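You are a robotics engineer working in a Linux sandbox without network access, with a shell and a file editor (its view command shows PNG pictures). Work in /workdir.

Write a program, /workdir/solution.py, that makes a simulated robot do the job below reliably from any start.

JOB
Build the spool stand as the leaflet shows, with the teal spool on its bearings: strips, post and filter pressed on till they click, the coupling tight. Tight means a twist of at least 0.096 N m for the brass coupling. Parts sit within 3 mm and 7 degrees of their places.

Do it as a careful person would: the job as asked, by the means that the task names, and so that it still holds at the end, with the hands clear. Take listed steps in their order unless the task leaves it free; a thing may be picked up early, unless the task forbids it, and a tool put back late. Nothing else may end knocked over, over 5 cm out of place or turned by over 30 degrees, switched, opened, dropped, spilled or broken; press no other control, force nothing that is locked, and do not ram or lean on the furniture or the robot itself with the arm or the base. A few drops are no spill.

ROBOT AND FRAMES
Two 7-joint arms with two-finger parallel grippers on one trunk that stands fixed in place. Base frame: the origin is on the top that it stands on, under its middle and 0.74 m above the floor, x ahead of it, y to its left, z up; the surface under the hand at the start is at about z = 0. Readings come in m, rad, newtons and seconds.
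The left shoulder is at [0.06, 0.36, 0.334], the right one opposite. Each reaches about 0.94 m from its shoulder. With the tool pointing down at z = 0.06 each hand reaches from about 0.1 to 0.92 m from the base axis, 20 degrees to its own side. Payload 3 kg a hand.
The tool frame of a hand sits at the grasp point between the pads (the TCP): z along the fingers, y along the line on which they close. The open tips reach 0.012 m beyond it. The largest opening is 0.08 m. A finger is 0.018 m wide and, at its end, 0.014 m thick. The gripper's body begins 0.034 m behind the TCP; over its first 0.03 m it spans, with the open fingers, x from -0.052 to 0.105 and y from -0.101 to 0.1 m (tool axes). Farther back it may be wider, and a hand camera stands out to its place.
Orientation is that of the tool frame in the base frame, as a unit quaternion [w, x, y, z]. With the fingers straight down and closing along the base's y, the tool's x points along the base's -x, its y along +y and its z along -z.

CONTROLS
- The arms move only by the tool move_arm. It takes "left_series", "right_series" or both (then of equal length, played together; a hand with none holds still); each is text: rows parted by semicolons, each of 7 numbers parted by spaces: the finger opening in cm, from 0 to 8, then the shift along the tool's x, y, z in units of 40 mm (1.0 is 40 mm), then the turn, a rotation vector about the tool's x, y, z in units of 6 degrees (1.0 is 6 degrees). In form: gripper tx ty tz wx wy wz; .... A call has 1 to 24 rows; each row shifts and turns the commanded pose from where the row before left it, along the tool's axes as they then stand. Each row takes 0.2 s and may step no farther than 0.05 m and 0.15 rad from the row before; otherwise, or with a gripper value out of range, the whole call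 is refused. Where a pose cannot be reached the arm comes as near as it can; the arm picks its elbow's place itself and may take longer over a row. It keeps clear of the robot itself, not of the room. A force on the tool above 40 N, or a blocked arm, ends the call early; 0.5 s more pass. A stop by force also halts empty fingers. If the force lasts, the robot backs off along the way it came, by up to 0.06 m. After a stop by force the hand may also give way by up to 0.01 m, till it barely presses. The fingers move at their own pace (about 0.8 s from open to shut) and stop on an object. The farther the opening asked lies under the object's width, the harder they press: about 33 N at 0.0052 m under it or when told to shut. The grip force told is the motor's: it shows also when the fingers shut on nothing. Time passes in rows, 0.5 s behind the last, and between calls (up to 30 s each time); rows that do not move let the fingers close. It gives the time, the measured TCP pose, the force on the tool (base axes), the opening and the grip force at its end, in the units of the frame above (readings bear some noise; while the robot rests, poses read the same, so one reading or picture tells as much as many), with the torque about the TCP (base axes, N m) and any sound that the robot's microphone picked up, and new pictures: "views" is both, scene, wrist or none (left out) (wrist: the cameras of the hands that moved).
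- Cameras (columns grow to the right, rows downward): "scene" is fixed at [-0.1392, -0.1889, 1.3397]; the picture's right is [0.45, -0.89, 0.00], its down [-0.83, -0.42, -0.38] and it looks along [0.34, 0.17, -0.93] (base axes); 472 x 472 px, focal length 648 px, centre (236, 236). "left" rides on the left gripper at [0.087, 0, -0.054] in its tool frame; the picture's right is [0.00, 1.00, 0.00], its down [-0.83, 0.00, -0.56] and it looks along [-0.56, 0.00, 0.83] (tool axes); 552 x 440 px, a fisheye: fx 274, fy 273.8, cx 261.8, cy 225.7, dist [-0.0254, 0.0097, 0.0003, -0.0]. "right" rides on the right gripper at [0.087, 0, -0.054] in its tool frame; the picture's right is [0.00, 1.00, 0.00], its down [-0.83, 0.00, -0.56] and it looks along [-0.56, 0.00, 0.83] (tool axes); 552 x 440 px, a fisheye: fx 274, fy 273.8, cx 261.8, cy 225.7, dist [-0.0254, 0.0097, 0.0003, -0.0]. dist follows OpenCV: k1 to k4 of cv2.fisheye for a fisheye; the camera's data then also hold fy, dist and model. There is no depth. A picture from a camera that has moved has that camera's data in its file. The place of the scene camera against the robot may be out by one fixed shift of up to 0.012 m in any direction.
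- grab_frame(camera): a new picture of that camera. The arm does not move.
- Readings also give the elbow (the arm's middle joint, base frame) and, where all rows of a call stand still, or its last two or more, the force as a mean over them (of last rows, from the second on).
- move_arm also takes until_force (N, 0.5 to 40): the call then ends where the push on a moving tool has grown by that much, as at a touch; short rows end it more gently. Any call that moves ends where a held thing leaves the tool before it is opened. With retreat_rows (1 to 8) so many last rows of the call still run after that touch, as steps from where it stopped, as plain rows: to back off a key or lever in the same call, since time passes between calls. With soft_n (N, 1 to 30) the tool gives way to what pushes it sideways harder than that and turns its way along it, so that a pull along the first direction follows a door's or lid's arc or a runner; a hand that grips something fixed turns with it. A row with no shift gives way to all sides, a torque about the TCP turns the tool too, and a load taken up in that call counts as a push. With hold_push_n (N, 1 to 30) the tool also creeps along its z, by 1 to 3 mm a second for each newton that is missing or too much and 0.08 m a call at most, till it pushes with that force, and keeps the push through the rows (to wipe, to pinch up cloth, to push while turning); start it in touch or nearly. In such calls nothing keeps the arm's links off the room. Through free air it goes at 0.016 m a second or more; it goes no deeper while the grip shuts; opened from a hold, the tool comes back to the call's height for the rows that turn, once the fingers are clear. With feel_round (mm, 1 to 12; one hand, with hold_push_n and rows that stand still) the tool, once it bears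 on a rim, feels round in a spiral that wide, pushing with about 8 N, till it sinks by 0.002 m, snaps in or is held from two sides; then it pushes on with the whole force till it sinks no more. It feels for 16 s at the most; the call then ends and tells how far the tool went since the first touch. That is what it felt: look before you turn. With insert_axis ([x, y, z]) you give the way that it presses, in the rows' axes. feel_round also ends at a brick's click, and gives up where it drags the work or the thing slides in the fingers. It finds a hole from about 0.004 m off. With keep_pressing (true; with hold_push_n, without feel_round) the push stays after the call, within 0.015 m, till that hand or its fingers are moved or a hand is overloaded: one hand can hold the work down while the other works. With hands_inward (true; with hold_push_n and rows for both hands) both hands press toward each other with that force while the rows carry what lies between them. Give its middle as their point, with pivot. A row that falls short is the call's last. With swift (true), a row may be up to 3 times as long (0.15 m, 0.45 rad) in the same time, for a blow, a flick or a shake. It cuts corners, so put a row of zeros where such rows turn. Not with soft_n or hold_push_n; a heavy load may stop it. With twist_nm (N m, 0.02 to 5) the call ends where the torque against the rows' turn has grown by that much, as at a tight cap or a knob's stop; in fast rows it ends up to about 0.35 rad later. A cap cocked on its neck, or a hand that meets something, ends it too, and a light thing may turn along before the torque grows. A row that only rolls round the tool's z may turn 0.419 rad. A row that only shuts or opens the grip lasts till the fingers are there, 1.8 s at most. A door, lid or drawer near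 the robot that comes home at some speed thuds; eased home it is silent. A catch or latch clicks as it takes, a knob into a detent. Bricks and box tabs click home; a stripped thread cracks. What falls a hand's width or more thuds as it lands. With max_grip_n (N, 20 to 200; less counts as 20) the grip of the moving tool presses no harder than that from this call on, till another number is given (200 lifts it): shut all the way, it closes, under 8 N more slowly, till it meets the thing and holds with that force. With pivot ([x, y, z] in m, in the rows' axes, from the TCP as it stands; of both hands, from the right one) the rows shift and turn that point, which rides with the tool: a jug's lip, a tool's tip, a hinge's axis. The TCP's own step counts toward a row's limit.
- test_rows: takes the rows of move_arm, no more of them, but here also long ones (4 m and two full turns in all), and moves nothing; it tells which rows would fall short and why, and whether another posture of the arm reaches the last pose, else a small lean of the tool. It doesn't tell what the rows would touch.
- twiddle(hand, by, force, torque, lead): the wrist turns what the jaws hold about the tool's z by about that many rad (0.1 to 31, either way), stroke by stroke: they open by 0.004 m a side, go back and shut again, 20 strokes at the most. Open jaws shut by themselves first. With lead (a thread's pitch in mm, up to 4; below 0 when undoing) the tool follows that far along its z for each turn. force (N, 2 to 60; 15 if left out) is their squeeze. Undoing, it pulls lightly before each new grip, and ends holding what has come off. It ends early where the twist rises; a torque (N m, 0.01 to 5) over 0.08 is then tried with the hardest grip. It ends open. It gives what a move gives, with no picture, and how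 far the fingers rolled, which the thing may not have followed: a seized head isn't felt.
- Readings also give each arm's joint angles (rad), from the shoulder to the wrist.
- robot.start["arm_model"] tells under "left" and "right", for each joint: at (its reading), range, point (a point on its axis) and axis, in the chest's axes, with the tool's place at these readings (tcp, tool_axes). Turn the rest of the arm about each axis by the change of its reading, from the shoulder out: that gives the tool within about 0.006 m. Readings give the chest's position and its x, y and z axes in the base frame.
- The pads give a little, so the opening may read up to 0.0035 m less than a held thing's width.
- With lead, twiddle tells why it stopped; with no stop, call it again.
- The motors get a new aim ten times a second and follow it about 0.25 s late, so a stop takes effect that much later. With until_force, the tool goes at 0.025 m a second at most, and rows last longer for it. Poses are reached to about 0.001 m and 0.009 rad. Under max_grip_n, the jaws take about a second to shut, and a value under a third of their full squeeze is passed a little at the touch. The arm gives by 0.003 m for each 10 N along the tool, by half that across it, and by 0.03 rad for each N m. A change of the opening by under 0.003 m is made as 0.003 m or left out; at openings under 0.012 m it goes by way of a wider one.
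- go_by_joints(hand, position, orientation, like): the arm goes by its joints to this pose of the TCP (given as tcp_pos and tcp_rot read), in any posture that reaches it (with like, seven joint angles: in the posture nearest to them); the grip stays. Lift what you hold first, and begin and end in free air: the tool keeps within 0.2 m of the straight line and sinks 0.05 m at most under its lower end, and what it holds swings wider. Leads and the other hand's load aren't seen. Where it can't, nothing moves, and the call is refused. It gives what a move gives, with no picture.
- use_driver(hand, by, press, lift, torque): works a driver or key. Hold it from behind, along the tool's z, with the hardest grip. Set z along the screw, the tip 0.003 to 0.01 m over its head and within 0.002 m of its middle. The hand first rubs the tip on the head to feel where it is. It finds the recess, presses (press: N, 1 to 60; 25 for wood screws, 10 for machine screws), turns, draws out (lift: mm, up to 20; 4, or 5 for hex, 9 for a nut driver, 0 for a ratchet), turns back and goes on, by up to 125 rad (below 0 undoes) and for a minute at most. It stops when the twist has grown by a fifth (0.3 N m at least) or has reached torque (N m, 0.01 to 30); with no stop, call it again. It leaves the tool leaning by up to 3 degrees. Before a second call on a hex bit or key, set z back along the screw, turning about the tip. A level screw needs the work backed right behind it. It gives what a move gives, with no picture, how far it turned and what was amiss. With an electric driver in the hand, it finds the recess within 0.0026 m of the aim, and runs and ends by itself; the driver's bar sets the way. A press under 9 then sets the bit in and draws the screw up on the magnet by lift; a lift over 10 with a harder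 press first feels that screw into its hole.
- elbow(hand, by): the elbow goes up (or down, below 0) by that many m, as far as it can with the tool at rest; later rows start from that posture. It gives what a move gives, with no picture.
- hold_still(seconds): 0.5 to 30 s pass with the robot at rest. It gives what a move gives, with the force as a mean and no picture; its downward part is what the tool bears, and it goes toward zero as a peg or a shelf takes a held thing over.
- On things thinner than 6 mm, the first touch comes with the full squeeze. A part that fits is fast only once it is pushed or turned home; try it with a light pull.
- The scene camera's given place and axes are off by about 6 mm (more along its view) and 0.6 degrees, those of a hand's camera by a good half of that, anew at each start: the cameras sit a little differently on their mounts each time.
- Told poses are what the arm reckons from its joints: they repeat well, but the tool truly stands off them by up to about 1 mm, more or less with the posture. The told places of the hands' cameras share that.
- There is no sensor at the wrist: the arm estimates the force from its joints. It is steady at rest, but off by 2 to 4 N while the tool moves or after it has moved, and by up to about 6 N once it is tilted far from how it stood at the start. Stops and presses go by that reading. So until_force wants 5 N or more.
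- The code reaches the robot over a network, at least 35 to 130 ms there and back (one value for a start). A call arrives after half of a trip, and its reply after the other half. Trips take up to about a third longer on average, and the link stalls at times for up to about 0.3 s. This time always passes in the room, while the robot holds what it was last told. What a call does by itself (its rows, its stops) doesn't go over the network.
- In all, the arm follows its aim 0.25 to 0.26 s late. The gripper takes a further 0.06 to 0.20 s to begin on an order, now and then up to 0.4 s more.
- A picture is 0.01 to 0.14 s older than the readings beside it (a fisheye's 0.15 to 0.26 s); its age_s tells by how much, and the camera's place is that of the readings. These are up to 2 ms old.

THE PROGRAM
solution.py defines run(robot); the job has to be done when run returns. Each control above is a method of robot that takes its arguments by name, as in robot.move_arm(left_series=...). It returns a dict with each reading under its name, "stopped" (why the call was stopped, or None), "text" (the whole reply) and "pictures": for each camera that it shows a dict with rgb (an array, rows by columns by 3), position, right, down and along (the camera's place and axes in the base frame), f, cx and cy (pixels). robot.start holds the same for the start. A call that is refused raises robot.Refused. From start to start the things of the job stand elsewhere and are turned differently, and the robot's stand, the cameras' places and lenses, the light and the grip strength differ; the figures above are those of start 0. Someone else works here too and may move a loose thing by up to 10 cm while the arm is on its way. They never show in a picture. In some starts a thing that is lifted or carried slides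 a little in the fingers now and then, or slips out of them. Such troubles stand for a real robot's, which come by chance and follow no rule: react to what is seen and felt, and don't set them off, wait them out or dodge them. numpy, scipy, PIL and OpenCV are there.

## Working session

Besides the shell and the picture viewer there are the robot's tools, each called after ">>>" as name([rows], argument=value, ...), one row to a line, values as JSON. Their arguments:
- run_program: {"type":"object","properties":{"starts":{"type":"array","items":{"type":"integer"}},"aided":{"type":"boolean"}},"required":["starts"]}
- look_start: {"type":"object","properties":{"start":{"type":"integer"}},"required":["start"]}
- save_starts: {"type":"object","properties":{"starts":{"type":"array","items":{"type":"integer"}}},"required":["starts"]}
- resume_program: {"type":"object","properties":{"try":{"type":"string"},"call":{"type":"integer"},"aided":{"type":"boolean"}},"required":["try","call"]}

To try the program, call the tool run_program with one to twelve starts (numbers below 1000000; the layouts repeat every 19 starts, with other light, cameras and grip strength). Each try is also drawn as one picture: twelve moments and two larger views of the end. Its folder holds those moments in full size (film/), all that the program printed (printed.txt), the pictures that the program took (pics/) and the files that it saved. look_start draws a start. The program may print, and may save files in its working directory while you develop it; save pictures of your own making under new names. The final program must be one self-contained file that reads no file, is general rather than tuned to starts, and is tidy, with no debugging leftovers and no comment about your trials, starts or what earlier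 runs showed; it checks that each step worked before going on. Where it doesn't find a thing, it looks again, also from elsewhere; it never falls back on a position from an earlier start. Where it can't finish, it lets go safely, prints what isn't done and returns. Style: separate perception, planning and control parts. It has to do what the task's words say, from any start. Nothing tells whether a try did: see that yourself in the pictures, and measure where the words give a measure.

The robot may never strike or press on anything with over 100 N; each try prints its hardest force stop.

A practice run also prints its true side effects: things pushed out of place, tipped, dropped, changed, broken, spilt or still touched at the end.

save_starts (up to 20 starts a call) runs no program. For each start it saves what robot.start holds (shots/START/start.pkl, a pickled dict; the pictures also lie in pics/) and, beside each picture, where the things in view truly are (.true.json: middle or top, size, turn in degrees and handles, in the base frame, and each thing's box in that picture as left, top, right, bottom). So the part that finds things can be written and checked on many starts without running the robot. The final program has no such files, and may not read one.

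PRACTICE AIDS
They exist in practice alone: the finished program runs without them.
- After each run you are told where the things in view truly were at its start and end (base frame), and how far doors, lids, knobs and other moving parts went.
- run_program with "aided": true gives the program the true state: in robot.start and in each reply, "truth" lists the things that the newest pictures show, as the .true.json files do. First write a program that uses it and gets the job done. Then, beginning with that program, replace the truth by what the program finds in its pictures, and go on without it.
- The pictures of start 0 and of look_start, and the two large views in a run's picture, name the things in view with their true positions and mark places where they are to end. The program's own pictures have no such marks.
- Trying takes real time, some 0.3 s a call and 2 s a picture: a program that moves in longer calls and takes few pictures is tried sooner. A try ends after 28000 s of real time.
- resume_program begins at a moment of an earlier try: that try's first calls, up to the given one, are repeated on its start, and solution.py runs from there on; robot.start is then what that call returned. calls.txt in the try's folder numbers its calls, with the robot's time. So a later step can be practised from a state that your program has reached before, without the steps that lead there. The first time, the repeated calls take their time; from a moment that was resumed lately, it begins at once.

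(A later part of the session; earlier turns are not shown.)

```bash
cd /workdir && cat dev/src/30_cell.py dev/src/45_grasps.py
```

```text
# ======================================================================================
# What is known of the room and the things in it
# ======================================================================================

TABLE = Boxes.spans((-400, 1200, -1500, 1500, -100, 0))
CAMERA_POLE = Boxes.spans((-60, 48, -48, 48, 0, 70), (-150, 55, -45, 45, 70, 130), (-250, 20, -120, 45, 130, 1300))
AIR = np.array([(0.03, -1, 0), (1, 1, 0.58)])           # two corners of the space in which the hands move

CHOCK = Boxes.spans((-54, 54, -84, -61, -38, 38))       # in the spool's axes
HOLDER = Boxes.spans((-22, 22, -22, 22, -14.5, -4))     # what stays of the holder under a bearing, in its axes

# How far seated parts may be off their places, and the point about which a frame leans in its slot.
PLAY = {"frame": (0.2, 0.25, 0.2, 0.25, 1.5, 0.3), "bearing": (0.1, 0.1, 1.5, 1, 1, 0), "post": (0.2, 0.3),
        "coupling": (0.2, 0.2, 0.6, 0.3, 0.3, 8)}
FRAME_FOOT = np.array([0, -30, PLATE / 2]) * MM


class Part(Body):
    """A body of the kit; while a hand holds it, with its grasp, and with the pick and the pose that it was taken from."""

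    def __init__(self, kind, pose):
        super().__init__(kind.shape, pose, LYING)
        self.kind, self.name, self.grasp, self.origin = kind, kind.name, None, None

    def hand_to(self, carrier, pose, *spread):
        self.carrier, self.place = carrier, Guess(pose, spread)

    def boxes(self):
        return self.shape.boxes.moved(self.pose())


class Cell:
    """The fixed obstacles and the parts."""

    def __init__(self, hands):
        """Till the survey has told more, only the air between and above the hands counts as free."""
        self.left_edge = max(hands["left"][1, 3] + 0.125, 0.49)
        self.far_edge = max(hand[0, 3] for hand in hands.values()) + 0.07
        self.fixtures = Boxes.spans((100, 1200, -1500, 1500, 0, 190))
        self.stands = Boxes()   # the chock and the holder
        self.open_air = AIR     # the space low over the open table, in which parts are carried
        self.parts = []
        self.fitted = {}        # the part of each step that is on its seat
        self.done = set()       # the steps whose part is also fast, as far as it has to be
        self.hints = []         # places near which lost parts may be
        self.workplace = None   # the pose of the base that was last found good for the work

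    @property
    def base(self):
        return self.of_kind("base")[0]

    def with_parts(self, parts):
        """A cell like this one with only those parts in it."""
        twin = copy.copy(self)
        twin.parts, twin.fitted = parts, {step: part for step, part in self.fitted.items() if part in parts}
        return twin

    def movables(self):
        """The parts that may be moved out of the way."""
        return [part for part in self.lying() if part.name != "spool" and part.pose()[2, 3] < 12 * MM]

    def enter(self, kind, pose):
        part = Part(kind, pose)
        self.parts.append(part)
        if kind.name == "spool" or kind.name == "bearing" and pose[2, 3] > 0.01:
            self.stands = self.stands + (CHOCK if kind.name == "spool" else HOLDER).moved(pose)
        return part

    def seat(self, part, seat, spin=UPRIGHT):
        pivot = FRAME_FOOT * (part.name == "frame")
        part.carrier, part.place = seat.carrier, Guess(seat.pose @ spin, PLAY.get(part.name, (0, 0)), pivot)
        self.fitted[seat.step] = part

    def lose(self, part, near):
        """Forgets a part that is not where it was thought to be, and all that sat on it."""
        for other in [other for other in self.parts if other.carrier is part]:
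            self.lose(other, near)
        self.parts.remove(part)
        self.fitted = {step: other for step, other in self.fitted.items() if other is not part}
        self.done &= set(self.fitted)
        self.hints.append(np.array([near[0], near[1], 0]))

    def missing(self):
        return [kind for kind in KINDS.values() if len(self.of_kind(kind.name)) < kind.count]

    def of_kind(self, name):
        return [part for part in self.parts if part.name == name]

    def held_by(self, side):
        return next((part for part in self.parts if part.carrier == side), None)

    def carried(self):
        return self.held_by("left") or self.held_by("right")

    def lying(self, *names):
        """The parts on the table: all but the base, or those with these names."""
        return [part for part in self.parts if part.carrier is None and (part.name in names if names else part.name != "base")]

    def standing(self):
        return [part for part in self.parts if part.carrier not in SIDES]

    def landmarks(self):
        """The parts that are fast on the base and tell its place well."""
        return [part for step, part in self.fitted.items() if step in self.done and part.name in ("frame", "bearing", "post")]

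    def rails(self):
        """The frames in the base with what sits on them."""
        return [part for part in self.fitted.values() if part.name in ("frame", "bearing", "strip")]

    def room(self):
        walls = Boxes.spans((-400, 1200, self.left_edge / MM + 5, 2000, 0, 1500), (self.far_edge / MM + 5, 2000, -1500, 1500, 0, 1500))
        return CAMERA_POLE + walls + self.fixtures + self.stands

    def obstacles(self, without=(), table=TABLE):
        return sum((part.boxes() for part in self.standing() if part not in without), table + self.room())

    def is_open_table(self, body):
        """Whether a body lies on the table, clear of the fixtures and of the other parts."""
        middle = body.middle()
        others = [part for part in self.standing() if part.name != "base" or middle[2] < BASE_TOP * MM]
        boxes = sum((part.boxes() for part in others), self.fixtures + CAMERA_POLE)
        return -0.1 < middle[0] < self.far_edge and middle[1] < self.left_edge and boxes.distances(middle[None]).min() > 3 * MM


def furnish(cell, views, far_views):
    """Enters the walls, the leaflet, the base and the spool into the cell."""
    left_edge, far_edge = find_table_edges(views + far_views)
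    bases, spools = (find(KINDS[name], views) for name in ("base", "spool"))
    if None in (left_edge, far_edge) or not bases or bases[0][0] < 0.6 or not spools or spools[0][0] < 0.5:
        raise Trouble("the table's edges, the base or the spool are not in sight")
    base, spool = bases[0][1], spools[0][1]
    score, leaflet = find_leaflet(views, far_edge, base.middle()[1])
    if score < 0.4:
        raise Trouble("the leaflet is not in sight")
    # To the right of the spool lie the things of another job, with a leaflet of their own.
    corner = apply(leaflet.pose(), (0.21, 0, 0))
    other_leaflet = Boxes.spans((0, 900, 0, 297, -200, 2)).moved(shift(*corner) @ turn(z=-np.pi / 2) @ turn(x=LEAFLET_SLOPE))
    other_things = Boxes.spans((250, 600, -1200, spool.middle()[1] / MM - 75, 0, 45))
    cell.left_edge, cell.far_edge = left_edge, far_edge
    cell.fixtures = LEAFLET.boxes.moved(leaflet.pose()) + other_leaflet + other_things
    cell.open_air = np.array([(0.16, spool.middle()[1] + 0.06, 0), (leaflet.pose()[0, 3] - 0.02, left_edge - 0.08, 0.3)])
    cell.enter(KINDS["base"], base.pose())
    cell.enter(KINDS["spool"], label_first(views, spool))


def label_first(views, spool):
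    """The spool's pose with its axis towards its label."""
    return spool.pose() @ turn(y=np.pi * (label_side(views, spool) < 0))


def find_loose(cell, kind, views, rests=None):
    """Enters the missing parts of this kind that the views show on the open table."""
    for score, body in find(kind, views, cell.standing(), rests):
        if score > 0.3 and kind in cell.missing() and cell.is_open_table(body):
            cell.enter(kind, label_first(views, body) if kind.name == "spool" else body.pose())


def seek_on_seat(cell, views, part):
    """Seeks a part on its seat and on the way there; gives the agreement (None if it is hidden) and how it stands off the seat."""
    seated, found = part.place, []
    for height in np.array([0, 4, 8, 12]) * MM:
        part.place = Guess(shift(z=height) @ seated.prior, (2, 3))
        edges = fit(views, [part], cell.parts)
        part.place.prior = seated.prior
        found += [(agreement(edges, part) - 10 * height, part.place.offset())] * in_sight(edges, part)
        if not found or found[-1][0] > 0.7:
            break
    part.place = seated
    return max(found, key=lambda one: one[0], default=(None, np.zeros(6)))


def revise(cell, views):
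    """Brings the cell up to date by the views: the base's place, the parts that are gone, and those that turn up."""
    views, base = [view.steadied(0.7, 0.1) for view in views], cell.base.doubt(*LYING)
    edges = track(views, [base, *cell.landmarks()], cell.parts, {base: NUDGED})
    if in_sight(edges, base, 100) and agreement(edges, base) < 0.5:
        for score, body in find(KINDS["base"], views)[:1]:
            base.place = body.place if score > 0.5 else base.place
    covered = [part for step, part in cell.fitted.items() if step[0] == "bearing" and ("strip", step[1]) in cell.fitted]
    for part in [part for part in cell.standing() if part not in [base, *covered]]:
        near = [view for view in views if np.linalg.norm(view.camera[:3, 3] - part.middle()) < 0.36]
        if part.carrier is None:
            edges = fit(near, [part.doubt(*LYING)], cell.parts, (5, 3, 2))
            gone = in_sight(edges, part, 24) and agreement(edges, part) < 0.4
        else:
            score, _ = seek_on_seat(cell, near, part)
            gone = score is not None and score < 0.2
        if gone and part in cell.parts:
            cell.lose(part, part.middle())
    for kind in cell.missing():
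        find_loose(cell, kind, views, kind.rests)


# ======================================================================================
# Planning: grasps and seats
# ======================================================================================

X, Y, Z = np.eye(3)


class Grasp:
    """Where the tool is in a part's own frame, how wide the part is there, and how far the fingers open for it."""

    def __init__(self, tip, approach, camera, width, tilt=0.0, spare=8.0):
        """tip: the deepest point of the finger tips, in mm. A tilt above zero, in degrees, raises the camera."""
        raised = 9 * MM * abs(np.sin(tilt * DEG))
        square = from_axes(np.cross(approach, camera), approach, np.multiply(tip, MM))
        self.pose = square @ shift(z=-raised) @ turn(y=tilt * DEG) @ shift(z=-TIP)
        self.width, self.opening, self.tilt, self.camera = width * MM, min(width + spare, 80) * MM, tilt, camera
        self.settled = self                             # the grasp that it becomes as the fingers shut
        self.risk = max(abs(tilt) - 24, 0) / 20         # a cost for how little of the pads it uses

    def hand(self, opening):
        return (PALM + WRIST + finger_boxes(opening)).moved(self.pose)


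def either_way(tip, approach, camera, width, skew=0, tilts=(0, 20, -20, -28, 40), spare=8):
    """The grasp with the camera on either side, at several tilts, and turned about the approach by up to skew degrees."""
    grasps = []
    for s, tilt in itertools.product((1, -1), tilts):
        square = Grasp(tip, approach, s * camera, width, tilt, spare)
        grasps.append(square)
        for angle in [sign * angle * DEG for sign in (1, -1) for angle in range(12, skew + 1, 12)]:
            across = (width + 20 * abs(np.sin(angle))) / np.cos(angle)
            grasps.append(Grasp(tip, approach, apply(turn(*approach * angle), s * camera), width, tilt, across - width + spare))
            grasps[-1].settled, grasps[-1].risk = square, square.risk + 3 * abs(angle) * (1 + 3 * square.risk)
    return grasps


def spins(count):
    return [turn(z=2 * np.pi * k / count) for k in range(count)]


class Handling:
    """The grasps of a kind of part, and the turns that leave it the same.

    A hold is one with which it can be fitted, and a pick one from which the other hand can take it with a hold.
    A spare grasp only serves to lift it to another place, and a slide to move it there on the table.
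    """

    def __init__(self, symmetries, holds, picks=(), spares=(), slides=()):
        self.symmetries, self.holds = symmetries, holds
        self.picks, self.spares, self.slides = list(picks), list(spares), list(slides)


def room_between(pick, hold, tool=None, slack=0.0):
    """The room between the bodies of two hands on one part; none if their fingers meet. tool: where the pick truly is."""
    giver = pick.hand(pick.opening).moved(np.eye(4) if tool is None else tool @ inverse(pick.pose))
    gaps = giver.gaps(hold.hand(hold.opening))
    room = min(gaps[:-4].min(), gaps[:, :-4].min())
    return room if gaps.min() + slack > 1.5 * MM and room + slack > 6 * MM else 0


STROKE = np.pi / 3      # by how much the coupling is turned at a time
STRIP_PITCH = 6.5       # by how many degrees a strip is held up at one end while its other end goes on

HANDLING = {
    "base": Handling([UPRIGHT], [], slides=either_way((0, 91.2, 6.5), -Z, X, 9.6, tilts=(0, 12, -12), spare=6)
                     + [grasp for y in (15, 48, -75) for grasp in either_way((0, y, BASE_TOP), -Z, Y, 0, tilts=(0, -20), spare=56)]),
    "frame": Handling([UPRIGHT], [Grasp((0, 1, 4), -Y, s * X, 8, tilt, 7) for s in (1, -1) for tilt in (0, 15, -15)],
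                      [Grasp((0, -9.5, 9.5), -Z, -Y, 28, tilt) for tilt in (-10, -20, -30)],
                      either_way((0, -9.5, 9.5), -Z, Y, 28, 12, (0, 20, -20)) + either_way((0, -10.75, 1.2), -Z, X, 48.5, 12)),
    "bearing": Handling(spins(12), [Grasp((0, -10, -4.8), -Y, -Z, 22, tilt, 6) for tilt in (-20, -30)],
                        [Grasp((0, 0, -2.7), -Z, s * X, 22, tilt, 6) for s in (1, -1) for tilt in (0, -12, -24)],
                        either_way((0, 0, -2.7), -Z, X, 22, tilts=(20, 35))),
    "strip": Handling(spins(2), [Grasp((end * 42, 6.5, 4.5), -Y, s * end * X, 9, -s * (lean + STRIP_PITCH), 7)
                                 for end in (1, -1) for s in (1, -1) for lean in (0, 12, 24)],
                      [Grasp((s * x, 0, 1.2), -Z, s * X, 28, tilt) for s in (1, -1) for x in (0, 30) for tilt in (0, -15, -28)],
                      [grasp for x in (0, 30) for grasp in either_way((x, 0, 1.2), -Z, X, 28, tilts=(0, 20, 35))],
                      [Grasp((0, 0, 9), -Z, Y, 0, tilt, 50) for tilt in (0, -15, 15)]),
    "post": Handling(spins(2), [Grasp((0, 0, 52), -Z, s * X, 20, tilt) for s in (1, -1) for tilt in (0, 15)],
                     [Grasp((0, -7, 24), -Y, -Z, 26, tilt) for tilt in (0, -15, -28)],
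                     [grasp for z in (20, 48) for grasp in either_way((0, -7, z), -Y, Z, 26, 36)]),
    "coupling": Handling(spins(6), [Grasp((0, 0, 6.5), -Z, X, 18)],
                         [Grasp((0, -7, -4), -Y, -Z, 20.8, tilt) for tilt in (-10, -20)],
                         either_way((0, -7, 7), -Y, Z, 20.8, 24) + either_way((0, -7, 11.5), -Y, X, 23, 12)),
    "filter": Handling(spins(12), [Grasp((0, 0, 12), -Z, X, 22)],
                       [Grasp((0, -8, 0), -Y, -Z, 22, tilt) for tilt in (-10, -20)],
                       either_way((0, -8, 11), -Y, Z, 22, 24) + either_way((0, -8, 14), -Y, X, 28, 12)),
    "spool": Handling([UPRIGHT], [Grasp((0, 46, 0), -Y, s * X, 56, tilt, 16) for s in (1, -1) for tilt in (0, 20)]),
}


def strip_end(hold):
    """The end of the strip at which a hold is."""
    return np.sign(hold.pose[0, 3])


def pinches(end):
    """Grasps, in a frame's axes, that take frame and strip together over the pin at that end."""
    grasps = []
    for s, lean in itertools.product((1, -1), (20, 30, 42, 52)):
        grasps.append(Grasp((0, 0, 0), -Y, s * end * X, 27, -s * lean, 14))
        grasps[-1].pose = shift(end * 43 * MM, 2 * MM, 15 * MM) @ pose_of(grasps[-1].pose[:3, :3]) @ shift(z=-3 * MM)
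    return grasps


def over_strip(hold, height, out):
    """The tool, in a frame's axes, over the end of the strip that was held; height of its tips and place across in mm."""
    end = strip_end(hold)
    tilt = np.sign(hold.tilt) * max(abs(hold.tilt), 12)
    return Grasp((end * 38, height, out), -Y, hold.camera, 27, tilt).pose


class Seat:
    """Where a part belongs on its carrier, and the way there: offsets in the carrier's axes, in mm, the farthest first."""

    def __init__(self, step, carrier, pose, *way):
        self.step, self.name, self.carrier, self.pose, self.way = step, step[0], carrier, pose, np.array(way) * MM

    def at(self, offset=(0, 0, 0)):
        """The part's pose in the base frame when it stands off its place by that much."""
        return self.carrier.pose() @ shift(*offset) @ self.pose


# The leaflet's steps: the kind of part, and where there are several, the side of the base and the end of the frame.
STEPS = ([("frame", side) for side in (1, -1)] + [("bearing", side, end) for side in (1, -1) for end in (1, -1)]
         + [("strip", side) for side in (1, -1)] + [("post",), ("coupling",), ("filter",), ("spool",)])


def seat_of(cell, step):
    """The seat of a step whose carrier is in place."""
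    name, side, end = (*step, 0, 0)[:3]
    if name == "frame":
        attitude = turn(z=np.pi * (side < 0)) @ from_axes(Z, X, ((SLOT_X - PLATE / 2) * MM, 0, PIN_HEIGHT * MM))
        return Seat(step, cell.base, shift(y=SLOT_Y * MM) @ attitude, (0, 0, 70), (0, 0, 0))
    if name == "bearing":
        pose = shift(end * PIN_X * MM, 0, 13 * MM) @ turn(y=np.pi)
        return Seat(step, cell.fitted["frame", side], pose, (0, 50, 19), (0, 0, 19), (0, 0, 0))
    if name == "strip":
        return Seat(step, cell.fitted["frame", side], shift(z=RIB_TOP * MM), (0, 55, 14), (0, 0, 12), (0, 0, 6))
    if name == "post":
        return Seat(step, cell.base, shift(0, SOCKET_Y * MM, 3.5 * MM), (0, 0, 65), (0, 0, 0))
    if name == "coupling":
        return Seat(step, cell.fitted["post",], shift(z=POST_TOP * MM), (0, 0, 50), (0, 0, 0))
    if name == "filter":
        return Seat(step, cell.fitted["coupling",], shift(z=16 * MM), (0, 0, 45), (0, 0, 0))
    return Seat(step, cell.base, shift(0, SLOT_Y * MM, 117 * MM) @ from_axes(Z, X), (0, 0, 55), (0, 0, 0))


def pitched(hold):
    """The turn of a strip about its far hole that lifts the end which is held."""
    end = strip_end(hold)
    return shift(-end * PIN_X * MM) @ turn(z=end * STRIP_PITCH * DEG) @ shift(end * PIN_X * MM)
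```

```bash
cd /workdir && cat dev/src/50_plans.py
```

```text
# ======================================================================================
# Planning: picking up, handing over and fitting
# ======================================================================================

PICK_HEIGHT = 0.065
HANDOVER_RUN = 0.055
PINCH_RUN = 0.045
PINCH_OPENING = 0.041


class Pick:
    """A way to come down on a part: the grasp is meant for the part turned by the symmetry."""

    def __init__(self, side, grasp, symmetry, line):
        self.side, self.grasp, self.symmetry, self.line, self.cost = side, grasp, symmetry, line, line.cost + grasp.risk


class Fitting:
    """A way to bring a part to its seat, turned by the spin; where the other hand helps, with its line and its (frame, pinch)."""

    def __init__(self, cost, side, hold, spin, line, helping=None, pinch=None):
        self.cost, self.side, self.hold, self.spin, self.line = cost, side, hold, spin, line
        self.helping, self.pinch = helping, pinch


def cheapest(plans):
    return min((plan for plan in plans if plan), key=lambda plan: plan.cost, default=None)


def plan_pick(cell, kinematics, side, part, grasp, pose=None):
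    """The easiest way to come down on the part, where it is or at that pose, with this grasp; or None."""
    clearance = Clearance(kinematics[side], grasp.opening, cell.obstacles([part]))
    plans = []
    for symmetry in HANDLING[part.name].symmetries:
        tool = (part.pose() if pose is None else pose) @ symmetry @ grasp.pose
        line = (tool @ turn(y=-grasp.tilt * DEG))[2, 2] < -0.95 and plan_line(clearance, [shift(z=PICK_HEIGHT) @ tool, tool])
        plans.append(line and Pick(side, grasp, symmetry, line))
    return cheapest(plans)


def helping_lines(cell, kinematics, side, places):
    """The lines on which this hand can come to pinch frames at these ends, each with its frame and its grasp."""
    lines = {}
    for frame, end in places:
        for pinch in pinches(end):
            tool = frame.pose() @ pinch.pose
            clearance = Clearance(kinematics[side], pinch.opening, cell.obstacles(cell.rails()))
            for line in plan_lines(clearance, [tool @ shift(z=-PINCH_RUN), tool], tries=4, variety=0.4):
                lines[line] = frame, pinch
    return lines


def fitting_ways(seat, hold, in_part):
    """The tool poses with which a part can be fitted, for each symmetry that leaves the hand above it."""
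    if seat.name == "strip":
        held = [seat.at(offset) @ pitched(hold) @ in_part for offset in seat.way]
        yield pitched(hold), held + [seat.carrier.pose() @ over_strip(hold, height, 16) for height in (27, -3)]
        return
    for symmetry in HANDLING[seat.name].symmetries:
        tools = [seat.at(offset) @ symmetry @ in_part for offset in seat.way]
        if (seat.at() @ symmetry @ hold.pose)[2, 2] < -0.75:
            yield symmetry, tools + [tools[-1] @ turn(z=STROKE)] * (seat.name == "coupling")


def plan_fittings(cell, kinematics, seat, side, holds, part=None):
    """For each of the holds, the easiest way for this hand to fit a part. If the part is given, it is already in the hand."""
    fittings, helpers = [], {}
    for hold in holds:
        ways = fitting_ways(seat, hold, inverse(part.place.pose) if part else hold.pose)
        if seat.name == "strip":
            clearance = Clearance(kinematics[side], PINCH_OPENING, cell.obstacles(cell.rails()))
            places = ((seat.carrier, -strip_end(hold)),)
        else:
            clearance = Clearance(kinematics[side], hold.opening, cell.obstacles([cell.fitted.get(seat.step)]))
            places = tuple((cell.fitted["frame", s], -s) for s in (1, -1) if seat.name == "coupling")
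        if not places:
            lines = [(symmetry, plan_line(clearance, tools), 2 * (1 + tools[0][2, 2])) for symmetry, tools in ways]
            fittings.append(cheapest(line and Fitting(line.cost + slant, side, hold, symmetry, line) for symmetry, line, slant in lines))
            continue
        lines = {line: symmetry for symmetry, tools in ways for line in plan_lines(clearance, tools, tries=4, variety=0.4)}
        if lines and places not in helpers:
            helpers[places] = helping_lines(cell, kinematics, OTHER[side], places)
        both = lines and plan_together(list(lines), list(helpers[places]))
        if both:
            cost, line, helping = both
            fittings.append(Fitting(cost, side, hold, lines[line], line, helping, helpers[places][helping]))
    return sorted((fitting for fitting in fittings if fitting), key=lambda fitting: fitting.cost)


def all_fittings(cell, kinematics, seat):
    return [fitting for side in SIDES for fitting in plan_fittings(cell, kinematics, seat, side, HANDLING[seat.name].holds)]


def tightness(room):
    return 40 * max(0.025 - room, 0)


def plan_transfers(cell, kinematics, part, fittings, pose=None):
    """The ways to pick the part up for one of the fittings, as (cost, pick, fitting), the best first."""
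    picks, plans = {}, []
    for fitting in fittings:
        ways = [(fitting.side, fitting.hold, 0.025)]
        ways += [(OTHER[fitting.side], grasp, room_between(grasp, fitting.hold)) for grasp in HANDLING[part.name].picks]
        for side, grasp, room in ways:
            if room and (side, grasp) not in picks:
                picks[side, grasp] = plan_pick(cell, kinematics, side, part, grasp, pose)
            if room and picks[side, grasp]:
                plans.append((picks[side, grasp].cost + fitting.cost + tightness(room), picks[side, grasp], fitting))
    return sorted(plans, key=lambda plan: plan[0])


def plan_handover(cell, route, part, hold, wanted=12):
    """The route on to where the other hand is about to take a held part with that hold: low, and over bare table if possible."""
    giver, taker, clearances, rng = part.carrier, OTHER[part.carrier], route.clearances, route.rng
    air, things, found = clearances[giver].air, cell.obstacles(table=Boxes()), []
    middle = np.clip((0.35, 0.02, 0.2), air[0] + 0.08, air[1] - 0.08)
    for attempt in range(6000):
        place = middle + rng.normal(size=3) * (0.06, 0.09, 0.03) * (1 + attempt / 2000)
        pose = pose_of(Rotation.random(rng=rng).as_matrix(), place) @ shift(*-part.shape.middle)
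        tools = {giver: pose @ inverse(part.place.pose), taker: pose @ hold.pose}
        if max(tool[2, 2] for tool in tools.values()) > -0.25 or tools["left"][1, 2] > tools["right"][1, 2]:
            continue
        if (place != np.clip(place, *air)).any() or not all(len(clearances[s].kinematics.postures(tools[s], 0.3)) for s in SIDES):
            continue
        away = {side: tool @ shift(z=-HANDOVER_RUN) for side, tool in tools.items()}
        giving = plan_line(clearances[giver], [away[giver], tools[giver]], tries=2)
        taking = giving and plan_line(clearances[taker].beside(clearances[giver], giving.last, True), [away[taker], tools[taker]], tries=2)
        if taking:
            cluttered = max(0.08 - things.distances(place[None] * (1, 1, 0)).min(), 0)
            cost = giving.cost + taking.cost + 5 * place[2] + 10 * cluttered + 2 * apart(route.tool(giver), tools[giver])[0]
            found.append((cost, (giver, giving.last, (0, 0, 0)), (taker, taking.first, -0.08 * tools[taker][:3, 2])))
        if len(found) >= wanted:
            break
    return first_of(route.gathered(*goals) for _, *goals in sorted(found, key=lambda plan: plan[0])[:4])


def viewpoints(target, distances, slants):
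    """Tool poses whose camera has the target well in sight, from these distances and angles off the vertical."""
    for yaw, distance, slant, low in itertools.product(np.arange(18) * 20 * DEG, distances, slants, (-15, 0, 15)):
        tilt = 34 + low - slant
        tool = turn(z=yaw) @ DOWN @ turn(y=tilt * DEG)
        if -28 <= tilt <= 40:
            yield shift(*target - apply(tool @ LENS @ turn(x=-low * DEG), (0, 0, distance))) @ tool


def plan_looks(clearance, tools, penalty, near):
    """Postures for those of the tool poses that can be reached, the easiest and least penalised first."""
    tools = np.array(list(tools))
    options = []
    for tool in tools[clearance.of_hand(tools) > 10 * MM]:
        postures = clearance.kinematics.postures(tool, 0.15)[:40:4]
        if len(postures):
            costs = penalty(tool) + clearance.kinematics.strain(postures) + 0.3 * np.linalg.norm(postures - near, axis=1)
            options.append((costs.min(), postures[np.argsort(costs)]))
    for _, postures in sorted(options, key=lambda option: option[0]):
        yield from postures[(clearance.of(postures) > (0.01, 0.025)).all(1)][:1]


def plan_watch(cell, route, fitting, seat):
    """The route on to where one hand is about to fit a part while the other sees the seat from another side."""
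    def penalty(view):
        eye = (view @ LENS)[:3, 3]
        return 3 * abs(unit(eye - target) @ own) + 12 * np.linalg.norm(eye - target) + 5 * blinds.hide(eye, points).mean()

    line, shape, other = fitting.line, KINDS[seat.name].shape, OTHER[fitting.side]
    target, points = apply(seat.at(), shape.middle), apply(seat.at(), shape.points[::max(1, len(shape.points) // 12)])
    tool = line.clearance.kinematics.tool(line.last)
    own = unit((tool @ LENS)[:3, 3] - target)
    blinds = sum((part.boxes() for part in cell.standing()), (PALM + WRIST).moved(tool))
    clearance = route.clearance(other, [line.first, *line.postures[::-3]])
    postures = plan_looks(clearance, viewpoints(target, (0.15, 0.19, 0.23, 0.28, 0.34, 0.4), (45, 55, 65)), penalty, route.joints[other])
    return first_of(route.gathered((fitting.side, line.first), (other, posture)) for posture in itertools.islice(postures, 0, 6, 3))


def plan_help(route, fitting):
    """The route on to where the helping hand is about to pinch its frame."""
    side, first = OTHER[fitting.side], fitting.helping.first
    return route.to(side, first, -0.04 * route.clearances[side].kinematics.tool(first)[:3, 2], make_way=False)


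def plan_standby(route, fitting):
    """The route on to where one hand is about to fit a part and the other stands by, with a free way on to help."""
    line, other = fitting.line, OTHER[fitting.side]
    for above in (0.06, 0.06, 0.02, 0, 0):
        clearance = route.clearance(other, plan_run(route.clearances[fitting.side], line.first, (0, 0, above)) + list(line.postures[::3]))
        posture = plan_escape(clearance, fitting.helping.first, route.rng, 0.035)[-1]
        gathered = clearance.of(posture).min() > 0 and route.gathered((fitting.side, line.first), (other, posture, (0, 0, 0)))
        if gathered and plan_help(gathered.through(fitting.side, line.postures[:len(line.postures) // 2]), fitting):
            return gathered
    return None


# ======================================================================================
# Planning: moving things on the table
# ======================================================================================

WORKPLACE = np.array([0.32, 0.08])      # where both arms work best
AT_EASE = 2.5                           # the cost up to which a fitting is easy
AWKWARD = 6.0                           # the cost from which a part is better laid elsewhere first


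def free_places(cell, part, attitude, keep_off=Boxes(), middle=WORKPLACE):
    """Poses in which the part would lie in this attitude on a free piece of table, those near the middle first."""
    things, rest = cell.obstacles([part], Boxes()) + keep_off, part.kind.resting(attitude)
    spots = np.array(list(itertools.product(np.arange(0.2, 0.52, 0.03), np.arange(-0.18, cell.left_edge - 0.1, 0.03))))
    for spot in spots[np.argsort(np.linalg.norm(spots - middle, axis=1))]:
        for spin in spins(8):
            pose = shift(*spot) @ spin @ rest
            if part.shape.boxes.moved(pose).gaps(things).min() > 0.025:
                yield pose


def plan_put_down(cell, kinematics, side, part, grasp, pose):
    tool = pose @ grasp.pose
    return plan_line(Clearance(kinematics[side], grasp.opening, cell.obstacles([part])), [shift(z=PICK_HEIGHT) @ tool, tool])


def swept(shape, start, goal):
    return sum((shape.boxes.moved(pose) for pose in between(start, goal, 0.015, 0.12)), Boxes())


def plan_slide(kinematics, things, part, goal, riders=()):
    """The easiest pick whose line goes on to slide the part, with those that ride on it, over the table to the goal; or None.

    A grasp that grips the part is preferred to one that only presses on it.
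    """
    handling, plans = HANDLING[part.name], []
    for grasp, side, symmetry in itertools.product(handling.slides, SIDES, handling.symmetries):
        start, end = part.pose() @ symmetry @ grasp.pose, goal @ symmetry @ grasp.pose
        clearance = Clearance(kinematics[side], grasp.opening, things)
        wanted = grasp.width or not any(plan.grasp.width for plan in plans)
        free = wanted and all(clearance.among(rider.boxes()).of_hand(start[None]) > 0 for rider in riders)
        line = free and plan_line(clearance, [shift(z=PICK_HEIGHT) @ start, start, end])
        plans += [Pick(side, grasp, symmetry, line)] if line else []
    return cheapest(plans)


def plan_shifting(cell, kinematics, part, cost_at, keep_off=Boxes(), wanted=5):
    """A way to bring the part elsewhere, to a pose whose cost_at is low: (cost, pick, pose), or None."""
    handling, start = HANDLING[part.name], part.pose()
    picks = [plan_pick(cell, kinematics, side, part, grasp) for side in SIDES for grasp in handling.picks + handling.spares]
    picks = sorted((pick for pick in picks if pick), key=lambda pick: pick.cost)[:8]
    things, plans = cell.obstacles([part], Boxes()), []

    def lift_to(pose):
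        for pick in picks:
            line = plan_put_down(cell, kinematics, pick.side, part, pick.grasp.settled, pose @ pick.symmetry)
            if line:
                return pick.cost + line.cost, pick
        return None

    def slide_to(pose):
        pick = plan_slide(kinematics, things + TABLE, part, pose)
        return pick and (pick.cost + 10 * apart(start, pose)[0], pick)

    for pose in itertools.islice(free_places(cell, part, pose_of(start[:3, :3]), keep_off, WORKPLACE if picks else start[:2, 3]), 400):
        if picks or handling.slides and apart(start, pose)[1] < 1.6 and swept(part.shape, start, pose).gaps(things).min() > 3 * MM:
            cost = cost_at(pose)
            way = np.isfinite(cost) and (lift_to if picks else slide_to)(pose)
            plans += [(cost + way[0], way[1], pose)] if way else []
        if len(plans) >= wanted:
            break
    return min(plans, key=lambda plan: plan[0], default=None)


def plan_clearing(cell, kinematics, seat):
    """If loose parts keep the hands from the seat, a way to shift one of them: (part, pick, pose), or None."""
    loose = cell.movables()
    fitting = cheapest(all_fittings(cell.with_parts([part for part in cell.parts if part not in loose]), kinematics, seat))
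    for part in loose if fitting else ():
        def cost_at(pose):
            boxes, lines = part.shape.boxes.moved(pose).grown(5 * MM), filter(None, (fitting.line, fitting.helping))
            return np.inf if any(line.clearance.among(boxes).of(line.postures).min() < 0 for line in lines) else 0

        shifting = cost_at(part.pose()) and plan_shifting(cell, kinematics, part, cost_at)
        if shifting:
            return part, *shifting[1:]
    return None


def plan_drag(cell, kinematics, wanted=8):
    """If the base is badly placed for the work, where to drag it: (pick, pose, the parts in the way), or None."""
    def unease(pose):
        return sum(max(cost - AT_EASE, 0) + 0.2 * cost for cost in rehearse(cell, kinematics, pose))

    @functools.cache
    def in_the_way(index):
        """The loose parts that the base meets on its way to that goal; None if it meets anything else."""
        if BASE.boxes.moved(goals[index]).gaps(fixed).min() < 0.015:
            return None
        way = swept(BASE, start, goals[index])
        return [part for part in loose if way.gaps(part.boxes()).min() < 5 * MM] if way.gaps(fixed).min() > 3 * MM else None

    base, start, loose, riders = cell.base, cell.base.pose(), cell.movables(), list(cell.fitted.values())
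    fixed = cell.obstacles([base, *loose, *riders], Boxes())
    grid = itertools.product(np.arange(0.26, 0.47, 0.02), np.arange(-0.04, max(start[1, 3] + 0.05, 0.2), 0.02), np.arange(-90, 91, 15))
    goals = [shift(x, y) @ turn(z=yaw * DEG + yaw_of(start)) for x, y, yaw in grid]
    efforts = np.array([np.dot(apart(start, goal), (3, 0.3)) for goal in goals])
    order = np.argsort(efforts + [8 * np.linalg.norm(goal[:2, 3] - WORKPLACE) for goal in goals])
    best, plan, tried = unease(start), None, []
    for allowed in (0, 1, 2, 3):
        for index in order:
            if best < AT_EASE + 1.5 * allowed or len(tried) >= wanted * (allowed + 1):
                break
            goal, parts = goals[index], in_the_way(index)
            if parts is None or len(parts) != allowed or any(np.dot(apart(goal, other), (1, 0.07)) < 0.03 for other in tried):
                continue
            pick = plan_slide(kinematics, cell.obstacles([base, *parts, *riders]), base, goal, riders)
            if pick:
                tried.append(goal)
                cost = unease(goal) + efforts[index] + 0.2 * pick.cost + 1.5 * allowed + (not pick.grasp.width)
                if cost < best:
                    best, plan = cost, (pick, goal, parts)
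    return plan


def rehearse(cell, kinematics, base_pose):
    """For the steps that are still to do, what the easiest fitting would cost with the base at that pose."""
    model = cell.with_parts([Part(KINDS["base"], base_pose)] + cell.lying("spool"))
    for step in STEPS:
        seat = seat_of(model, step)
        if step not in cell.done:
            yield min((fitting.cost for fitting in all_fittings(model, kinematics, seat)), default=50)
        model.parts.append(Part(KINDS[seat.name], UPRIGHT))
        model.seat(model.parts[-1], seat)
```

```bash
cd /workdir && cat dev/src/65_crew.py dev/src/68_survey.py dev/src/70_skills.py dev/src/80_task.py
```

```text
# ======================================================================================
# Control: both arms in the cell
# ======================================================================================

# Spreads of a part between the pads: just gripped, measured, and after it has slid.
GRIPPED = (2, 0.4, 2, 1.5, 4, 1.5)
HELD = (0.5, 0.2, 0.5, 1, 1.5, 1)
SLIPPED = (6, 0.4, 6, 2, 15, 2)


class Crew:
    """Both arms and their cameras, with what is known of the cell."""

    def __init__(self, robot):
        self.link = Link(robot)
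        self.arms = {side: Arm(self.link, side) for side in SIDES}
        self.kinematics = {side: arm.kinematics for side, arm in self.arms.items()}
        self.homes = {side: arm.joints for side, arm in self.arms.items()}
        self.rng = np.random.default_rng(0)
        self.waiting_postures = {side: waiting_postures(self.kinematics[side], self.rng) for side in SIDES}
        self.troubles = 0       # how often the task at hand has failed
        self.forget()

    def forget(self):
        self.lenses = {side: Guess(LENS, (5, 0.6)) for side in SIDES}
        self.cell = Cell({side: arm.pose for side, arm in self.arms.items()})

    def note_troubles(self, troubles):
        """The more often a task has failed, the more readily it is tried in other ways."""
        self.troubles = troubles
        for side, kinematics in self.kinematics.items():
            kinematics.whim, kinematics.taste = 0.7 * troubles, self.rng.normal(size=7)
            kinematics.shunned = kinematics.shunned + [self.arms[side].pose] if troubles > 1 else []

    def tools(self, trusted=None):
        """Where the hands are told to be; a fit leaves the trusted one there and takes all else from it."""
        return {side: Guess(arm.pose, (0, 0) if side == trusted else (1.2, 0.15) if trusted else (0.4, 0.08))
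                for side, arm in self.arms.items()}

    def look(self, *sides, trusted=None):
        """New views from these hands, taken once the arms have come to rest."""
        self.link.call("hold_still", seconds=0.5)
        tools, openings = self.tools(trusted), {side: arm.opening for side, arm in self.arms.items()}
        return [View(self.link.call("grab_frame", camera=side)["pictures"][side], side, self.lenses[side], tools, openings)
                for side in sides]

    def clearance(self, side, opening=None):
        """The clearance of an arm as if the other were not there. A hand with a load keeps low over the open table."""
        cell, opening, part = self.cell, opening or self.arms[side].opening, self.cell.held_by(side)
        if not part:
            return Clearance(self.kinematics[side], opening, cell.obstacles())
        air = cell.open_air + np.array([[-0.02], [0.02]]) * self.troubles
        return Clearance(self.kinematics[side], opening, cell.obstacles(), part.shape.boxes.moved(part.place.pose), air)

    def route(self):
        """An empty route that starts where the arms are."""
        joints = {side: arm.joints for side, arm in self.arms.items()}
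        return Route({side: self.clearance(side) for side in SIDES}, joints, self.waiting_postures, self.rng)

    def go(self, route):
        if not route:
            raise Trouble("the arms find no free way")
        for side, postures, straight in route.moves:
            if straight:
                self.arms[side].reach(self.kinematics[side].tool(postures[-1]), step=0.03)
            else:
                self.arms[side].swing(postures)

    def travel(self, side, line):
        """Brings an arm to the start of a line."""
        self.go(self.route().to(side, line.first, then=line.postures))

    def go_and_look(self, side, target, distances, slants, penalty):
        """Takes a camera to where it has the target in sight; tells whether there is such a place."""
        postures = plan_looks(self.clearance(side), viewpoints(target, distances, slants), penalty, self.arms[side].joints)
        route = first_of(self.route().to(side, posture) for posture in itertools.islice(postures, 0, 15, 3))
        if route:
            self.go(route)
        return bool(route)

    def sight(self, sides, parts, trusted):
        """Takes pictures and corrects the places of the parts by them; those that lie or are held have to be there."""
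        views = self.look(*sides, trusted=trusted)
        loose = {part: SLIPPED if part.carrier else NUDGED for part in parts if not isinstance(part.carrier, Part)}
        edges = track(views, parts, self.cell.parts, loose)
        for part in loose:
            part.doubt(*HELD if part.carrier else LYING)
            if agreement(edges, part) < (0.3 * in_sight(edges, part) if part.carrier else 0.4):
                raise Trouble(f"the {part.name} is not where it should be")
        return views


# ======================================================================================
# Control: looking round
# ======================================================================================

def survey(crew):
    """Pictures of the whole table from above, two with each hand; after a trouble, from other places."""
    def overhead(side, y):
        x, z, tilt = (0.4, 0.32, 30 * DEG) + crew.rng.uniform(-1, 1, 3) * (0.04, 0.025, 6 * DEG) * min(crew.troubles, 1)
        crew.arms[side].reach(shift(x, y, z) @ DOWN @ turn(y=tilt), step=0.04)
        return crew.look(side)[0]

    left, right = max(0.33, crew.arms["left"].pose[1, 3]), crew.arms["right"].pose[1, 3]
    views = [overhead("right", right - 0.03), overhead("left", max(left - 0.22, right + 0.27)), overhead("left", left)]
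    return views + [overhead("right", min(right + 0.18, left - 0.3))]


def look_from_round(crew, side, target, distances, rounds):
    """Views of the target by one hand, one for each round's slants, from directions that differ."""
    views = []
    for slants in rounds:
        def penalty(tool):
            return 8 * tool[2, 3] + sum(3 * max(0, 1.6 - apart(tool, view.tools[side].pose)[1]) for view in views)

        if crew.go_and_look(side, target, distances, slants, penalty):
            views += crew.look(side)
    return views


def calibrate(crew, views):
    """Finds how each camera sits on its hand, by looking at the base from several sides; gives all views."""
    cell = crew.cell
    for side in SIDES:
        views = views + look_from_round(crew, side, cell.base.middle(), (0.15, 0.2, 0.27), ((5, 20), (35, 45), (25, 40)))
    fit(views, [cell.base], cell.parts, (20, 14, 8, 4))
    if agreement(fit(views, cell.lying("base", "frame", "strip"), cell.parts), cell.base) < 0.7:
        raise Trouble("the pictures of the base do not agree")
    for lens in crew.lenses.values():
        lens.prior, lens.spread = lens.pose, lens.spread * 1e-4
    return views


def take_stock(crew):
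    """Finds the room's walls and the parts of the kit."""
    first = crew.look(*SIDES)
    views = survey(crew)
    furnish(crew.cell, views, first)
    for name in ("frame", "strip"):
        find_loose(crew.cell, KINDS[name], views)
    views = calibrate(crew, views)
    for name in ("post", "bearing", "filter", "coupling"):
        find_loose(crew.cell, KINDS[name], views)
    if crew.cell.missing():
        review(crew)


def start_over(crew):
    for side in SIDES:
        crew.go(crew.route().to(side, crew.homes[side]))
    crew.forget()


def look_at(crew, target):
    """Two views of a place on the table, a hand's width apart, by an empty hand if one gets there."""
    for side in sorted(SIDES, key=lambda side: (bool(crew.cell.held_by(side)), -target[1] * crew.kinematics[side].shoulder[1])):
        if crew.go_and_look(side, target, (0.22, 0.27, 0.33), (5, 20, 35), lambda tool: 4 * tool[2, 3]):
            arm, views = crew.arms[side], crew.look(side)
            runs = [plan_run(crew.route().clearance(side), arm.joints, apply(spin, (0.07, 0, 0.02)))[-1] for spin in spins(6)]
            arm.line(max(map(arm.kinematics.tool, runs), key=lambda tool: round(apart(tool, arm.aim)[0], 2) - apart(tool, shift(*target))[0] / 9))
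            return views + crew.look(side)
    return []


def review(crew):
    """Looks again at the base and wherever something went amiss, and goes on over the table while a part is missing."""
    cell = crew.cell
    grid = [np.array([x, y, 0]) for x in (0.4, 0.17, 0.62) for y in np.arange(cell.left_edge - 0.14, -0.5, -0.22)]
    places, seen = [cell.base.middle()] + cell.hints, []
    last_hint = places[-1]
    while places or grid and cell.missing():
        place = places.pop() if places else grid.pop(np.argmin([np.linalg.norm(spot - last_hint) for spot in grid]))
        if all(np.linalg.norm((place - other)[:2]) > 0.07 for other in seen):
            seen.append(place)
            revise(cell, look_at(crew, place))
    cell.hints = []


# ======================================================================================
# Control: picking up, handing over and moving things on the table
# ======================================================================================

def grip(arm, part, grasp):
    """Shuts the fingers on the part and checks its width."""
    arm.set_grip(0)
    if not grasp.width - 5 * MM < arm.opening < max(grasp.width + 2 * MM, grasp.opening - 6 * MM):
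        raise Trouble(f"the {arm.side} hand shut to {arm.opening / MM:.1f} mm on the {part.name}")


def come_down(crew, part, pick):
    """Brings the open fingers round the part, led by the hand's camera; gives the arm."""
    arm, grasp = crew.arms[pick.side], pick.grasp
    part.hand_to(None, part.pose() @ pick.symmetry, *LYING)
    crew.cell.hints = [part.middle()]
    arm.set_grip(grasp.opening)
    crew.travel(pick.side, pick.line)
    for height in (PICK_HEIGHT, 0.025):
        arm.way_out = [shift(z=PICK_HEIGHT) @ part.pose() @ grasp.pose]
        arm.reach(shift(z=height) @ part.pose() @ grasp.pose)
        views = crew.sight([pick.side], [part], pick.side)
        if part.name in ("post", "coupling", "filter") and height == PICK_HEIGHT and turn_round(views, part, crew.cell.parts):
            raise Trouble(f"the {part.name} lies the other way round")
        goal = part.pose() @ grasp.pose
        if pick.line.clearance.of_hand(np.array([shift(z=0.025) @ goal, goal])).min() < -2.5 * MM:
            raise Trouble(f"the {part.name} has come too near to something else")
    arm.reach(shift(z=0.025) @ goal, goal, step=0.005, until_force=10)
    return arm


def pick_up(crew, part, pick):
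    arm = come_down(crew, part, pick)
    grip(arm, part, pick.grasp)
    part.grasp, part.origin = pick.grasp.settled, (pick, part.pose())
    part.hand_to(pick.side, inverse(part.grasp.pose), *GRIPPED)
    arm.leave()
    crew.sight([pick.side], [part], pick.side)


def lay(crew, part, poses):
    """Lays a part that is held as it was picked up on the table, at the first of the poses that the hand gets to."""
    arm = crew.arms[part.carrier]
    for pose in poses:
        line = plan_put_down(crew.cell, crew.kinematics, arm.side, part, part.grasp, pose)
        if line:
            break
    else:
        raise Trouble(f"there is no room to put the {part.name} down")
    goal = pose @ part.grasp.pose
    crew.travel(arm.side, line)
    arm.way_out = [shift(z=PICK_HEIGHT) @ goal]
    arm.reach(shift(z=0.02) @ goal)
    arm.line(goal, step=0.004, until_force=6)
    arm.set_grip(part.grasp.opening)
    part.hand_to(None, pose, *LYING)
    crew.cell.hints = [part.middle()]
    arm.leave()
    crew.sight([arm.side], [part], arm.side)


def slide(crew, part, pick, goal):
    """Moves a part over the table: gripped, or else under the pressure of the finger tips."""
    arm, grasp = come_down(crew, part, pick), pick.grasp
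    if grasp.width:
        grip(arm, part, grasp)
    pressure = shift(z=0 if grasp.width else -2.5 * MM)
    goal = shift(z=part.pose()[2, 3] - goal[2, 3]) @ goal @ pick.symmetry
    arm.line(pressure @ arm.aim, pressure @ goal @ grasp.pose, step=0.006)
    part.hand_to(None, inverse(pressure) @ arm.aim @ inverse(grasp.pose), *LYING)
    arm.set_grip(grasp.opening)
    arm.way_out = [shift(z=PICK_HEIGHT) @ arm.aim]
    arm.leave()
    crew.sight([pick.side], [part], pick.side)


def move_aside(crew, part, pick, pose):
    if pick.grasp in HANDLING[part.name].slides:
        slide(crew, part, pick, pose)
    else:
        pick_up(crew, part, pick)
        lay(crew, part, [pose @ pick.symmetry])


def hand_over(crew, part, grasp):
    """Passes a part to the other hand, which takes it with that grasp."""
    giver, taker = crew.arms[part.carrier], crew.arms[OTHER[part.carrier]]
    taker.set_grip(grasp.opening)
    crew.go(plan_handover(crew.cell, crew.route(), part, grasp))
    taker.way_out = [taker.aim]
    for distance in (HANDOVER_RUN, 0.028):
        taker.reach(part.pose(crew.tools()) @ grasp.pose @ shift(z=-distance))
        views = crew.sight(SIDES, [part.doubt(*GRIPPED)], taker.side)
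        if not room_between(part.grasp, grasp, inverse(part.place.pose), slack=1.5 * MM):
            raise Trouble(f"the {part.name} has slid too far for the other hand")
    goal = part.pose(views[0].tools) @ grasp.pose
    taker.reach(goal @ shift(z=-0.028), goal, step=0.005, until_force=10)
    grip(taker, part, grasp)
    opening, part.grasp = part.grasp.opening + 4 * MM, grasp
    part.hand_to(taker.side, inverse(grasp.pose), *GRIPPED)
    giver.way_out, taker.way_out = [giver.aim @ shift(z=-HANDOVER_RUN)], []
    giver.set_grip(opening)
    giver.leave()
    crew.sight(SIDES, [part], taker.side)


def put_back(crew, part):
    """Lays a part where it was taken from, or else on a free place near by."""
    cell, (pick, origin) = crew.cell, part.origin
    if part.carrier != pick.side:
        hand_over(crew, part, pick.grasp.settled)
    vacant = all(part.shape.boxes.moved(origin).gaps(other.boxes()).min() > 2 * MM for other in cell.standing())
    elsewhere = free_places(cell, part, pose_of(origin[:3, :3]), middle=origin[:2, 3])
    lay(crew, part, itertools.chain([origin] * vacant, itertools.islice(elsewhere, 200)))


def place_base(crew):
    """If both arms cannot work well at the base where it lies, slides it to where they can."""
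    cell = crew.cell
    plan = plan_drag(cell, crew.kinematics)
    if plan and cell.carried():
        put_back(crew, cell.carried())
        plan = plan_drag(cell, crew.kinematics)
    if plan:
        pick, goal, in_the_way = plan
        for part in in_the_way:
            shifting = plan_shifting(cell, crew.kinematics, part, lambda pose: 0, swept(BASE, cell.base.pose(), goal))
            if not shifting:
                raise Trouble(f"the {part.name} is in the base's way")
            move_aside(crew, part, *shifting[1:])
        slide(crew, cell.base, pick, goal)
        if apart(cell.base.pose(), goal)[0] > 12 * MM:
            raise Trouble("the base has not come to its place")
    cell.workplace = cell.base.pose()


def make_room(crew, seat):
    """No hand gets to the seat: moves aside what lies in the way, or else has the base placed anew."""
    clearing = plan_clearing(crew.cell, crew.kinematics, seat)
    if not clearing:
        crew.cell.workplace = None
        raise Trouble(f"there is no way to the {seat.name}'s place")
    move_aside(crew, *clearing)


def take(crew, seat):
    """Picks up a part for the seat; if none lies well for that, brings one to a better place."""
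    cell, kinematics, parts = crew.cell, crew.kinematics, crew.cell.lying(seat.name)
    if not parts:
        raise Trouble(f"no {seat.name} is to be found")
    fittings = all_fittings(cell, kinematics, seat)
    if not fittings:
        return make_room(crew, seat)
    plans = [(cost, pick, part) for part in parts for cost, pick, _ in plan_transfers(cell, kinematics, part, fittings)]
    cost, pick, part = min(plans, key=lambda plan: plan[0], default=(np.inf, None, None))
    for other in parts if cost > AWKWARD else ():
        def cost_at(pose):
            return min([plan[0] for plan in plan_transfers(cell, kinematics, other, fittings, pose)], default=np.inf)

        shifting = plan_shifting(cell, kinematics, other, cost_at)
        if shifting and shifting[0] + 1 < cost:
            return move_aside(crew, other, *shifting[1:])
    if not pick:
        raise Trouble(f"no hand can get at the {seat.name}")
    pick_up(crew, part, pick)


def fetch(crew, seat):
    """Gets a part for the seat into a hand that can fit it; gives the part and the fitting."""
    cell, handling = crew.cell, HANDLING[seat.name]
    for _ in range(10):
        part = cell.carried()
        if not part:
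            take(crew, seat)
            continue
        tool = inverse(part.place.pose)
        if part.grasp in handling.holds and np.all(np.less(apart(tool, part.grasp.pose), (5 * MM, 15 * DEG))):
            for fitting in plan_fittings(cell, crew.kinematics, seat, part.carrier, [part.grasp], part):
                return part, fitting
        rooms = {hold: room_between(part.grasp, hold, tool) for hold in handling.holds if part.grasp in handling.picks}
        fittings = plan_fittings(cell, crew.kinematics, seat, OTHER[part.carrier], [hold for hold in rooms if rooms[hold]])
        if fittings:
            hand_over(crew, part, min(fittings, key=lambda way: way.cost + tightness(rooms[way.hold])).hold)
        else:
            put_back(crew, part)
    raise Trouble(f"no hand gets a good hold on the {seat.name}")


# ======================================================================================
# Control: the job as a whole
# ======================================================================================

PATIENCE = 8            # how many troubles one step may have


def do_step(crew, step):
    cell = crew.cell
    seat = seat_of(cell, step)
    if cell.carried() and (cell.carried().name != seat.name or step in cell.fitted):
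        put_back(crew, cell.carried())
    if step in cell.fitted:
        part = cell.fitted[step]
        fitting = min(all_fittings(cell, crew.kinematics, seat), key=lambda way: way.cost - 5 * (way.hold is part.grasp), default=None)
        if not fitting:
            raise Trouble(f"there is no way to the {seat.name}")
        crew.arms[fitting.side].set_grip(fitting.hold.opening)
    else:
        part, fitting = fetch(crew, seat)
    job = Job(crew, part, seat, fitting)
    job.bring()
    FITTERS[seat.name](job)
    cell.done.add(step)


def back_off(crew):
    """Forgets what has slipped out of a hand, opens the hands that carry nothing, and gets both out of close quarters."""
    for arm in crew.arms.values():
        part = crew.cell.held_by(arm.side)
        if part and arm.opening < part.grasp.width / 2:
            crew.cell.lose(part, arm.pose[:3, 3])
        if arm.grip == 0 and not crew.cell.held_by(arm.side):
            arm.set_grip(arm.opening + 8 * MM)
    for arm in crew.arms.values():
        arm.leave()


def recover(crew):
    """Gets clear and looks how things stand. A part with which a step keeps failing is put back, to be taken afresh."""
    back_off(crew)
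    review(crew)
    if crew.troubles % 3 == 0:
        empty_hands(crew)


def empty_hands(crew):
    if crew.cell.carried():
        put_back(crew, crew.cell.carried())


def withdraw(crew):
    """Takes both hands well up and away from the work."""
    for side in sorted(SIDES, key=lambda side: -crew.arms[side].pose[2, 3]):
        crew.go(crew.route().retired(side, lambda posture: crew.kinematics[side].tool(posture)[2, 3] > 0.35))


def persist(crew, task, recovery=recover):
    """Does a task; after a trouble, recovers and starts it anew."""
    for troubles in range(PATIENCE):
        crew.note_troubles(troubles)
        try:
            if troubles:
                recovery(crew)
            return task(crew)
        except Trouble as trouble:
            print(f"Trouble: {trouble}.")
    raise Trouble("there have been too many troubles")


def do_next_step(crew):
    cell = crew.cell
    if cell.workplace is None or np.dot(apart(cell.workplace, cell.base.pose()), (1, 0.1)) > 0.025:
        place_base(crew)
    do_step(crew, next(step for step in STEPS if step not in cell.done))


def run(robot):
    crew = Crew(robot)
    try:
        persist(crew, take_stock, start_over)
        while len(crew.cell.done) < len(STEPS):
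            persist(crew, do_next_step)
    except Trouble as trouble:
        print(f"Giving up: {trouble}. Not done:", ", ".join(step[0] for step in STEPS if step not in crew.cell.done))
    for task in (back_off, empty_hands, withdraw):
        with contextlib.suppress(Trouble):
            persist(crew, task, back_off)
```

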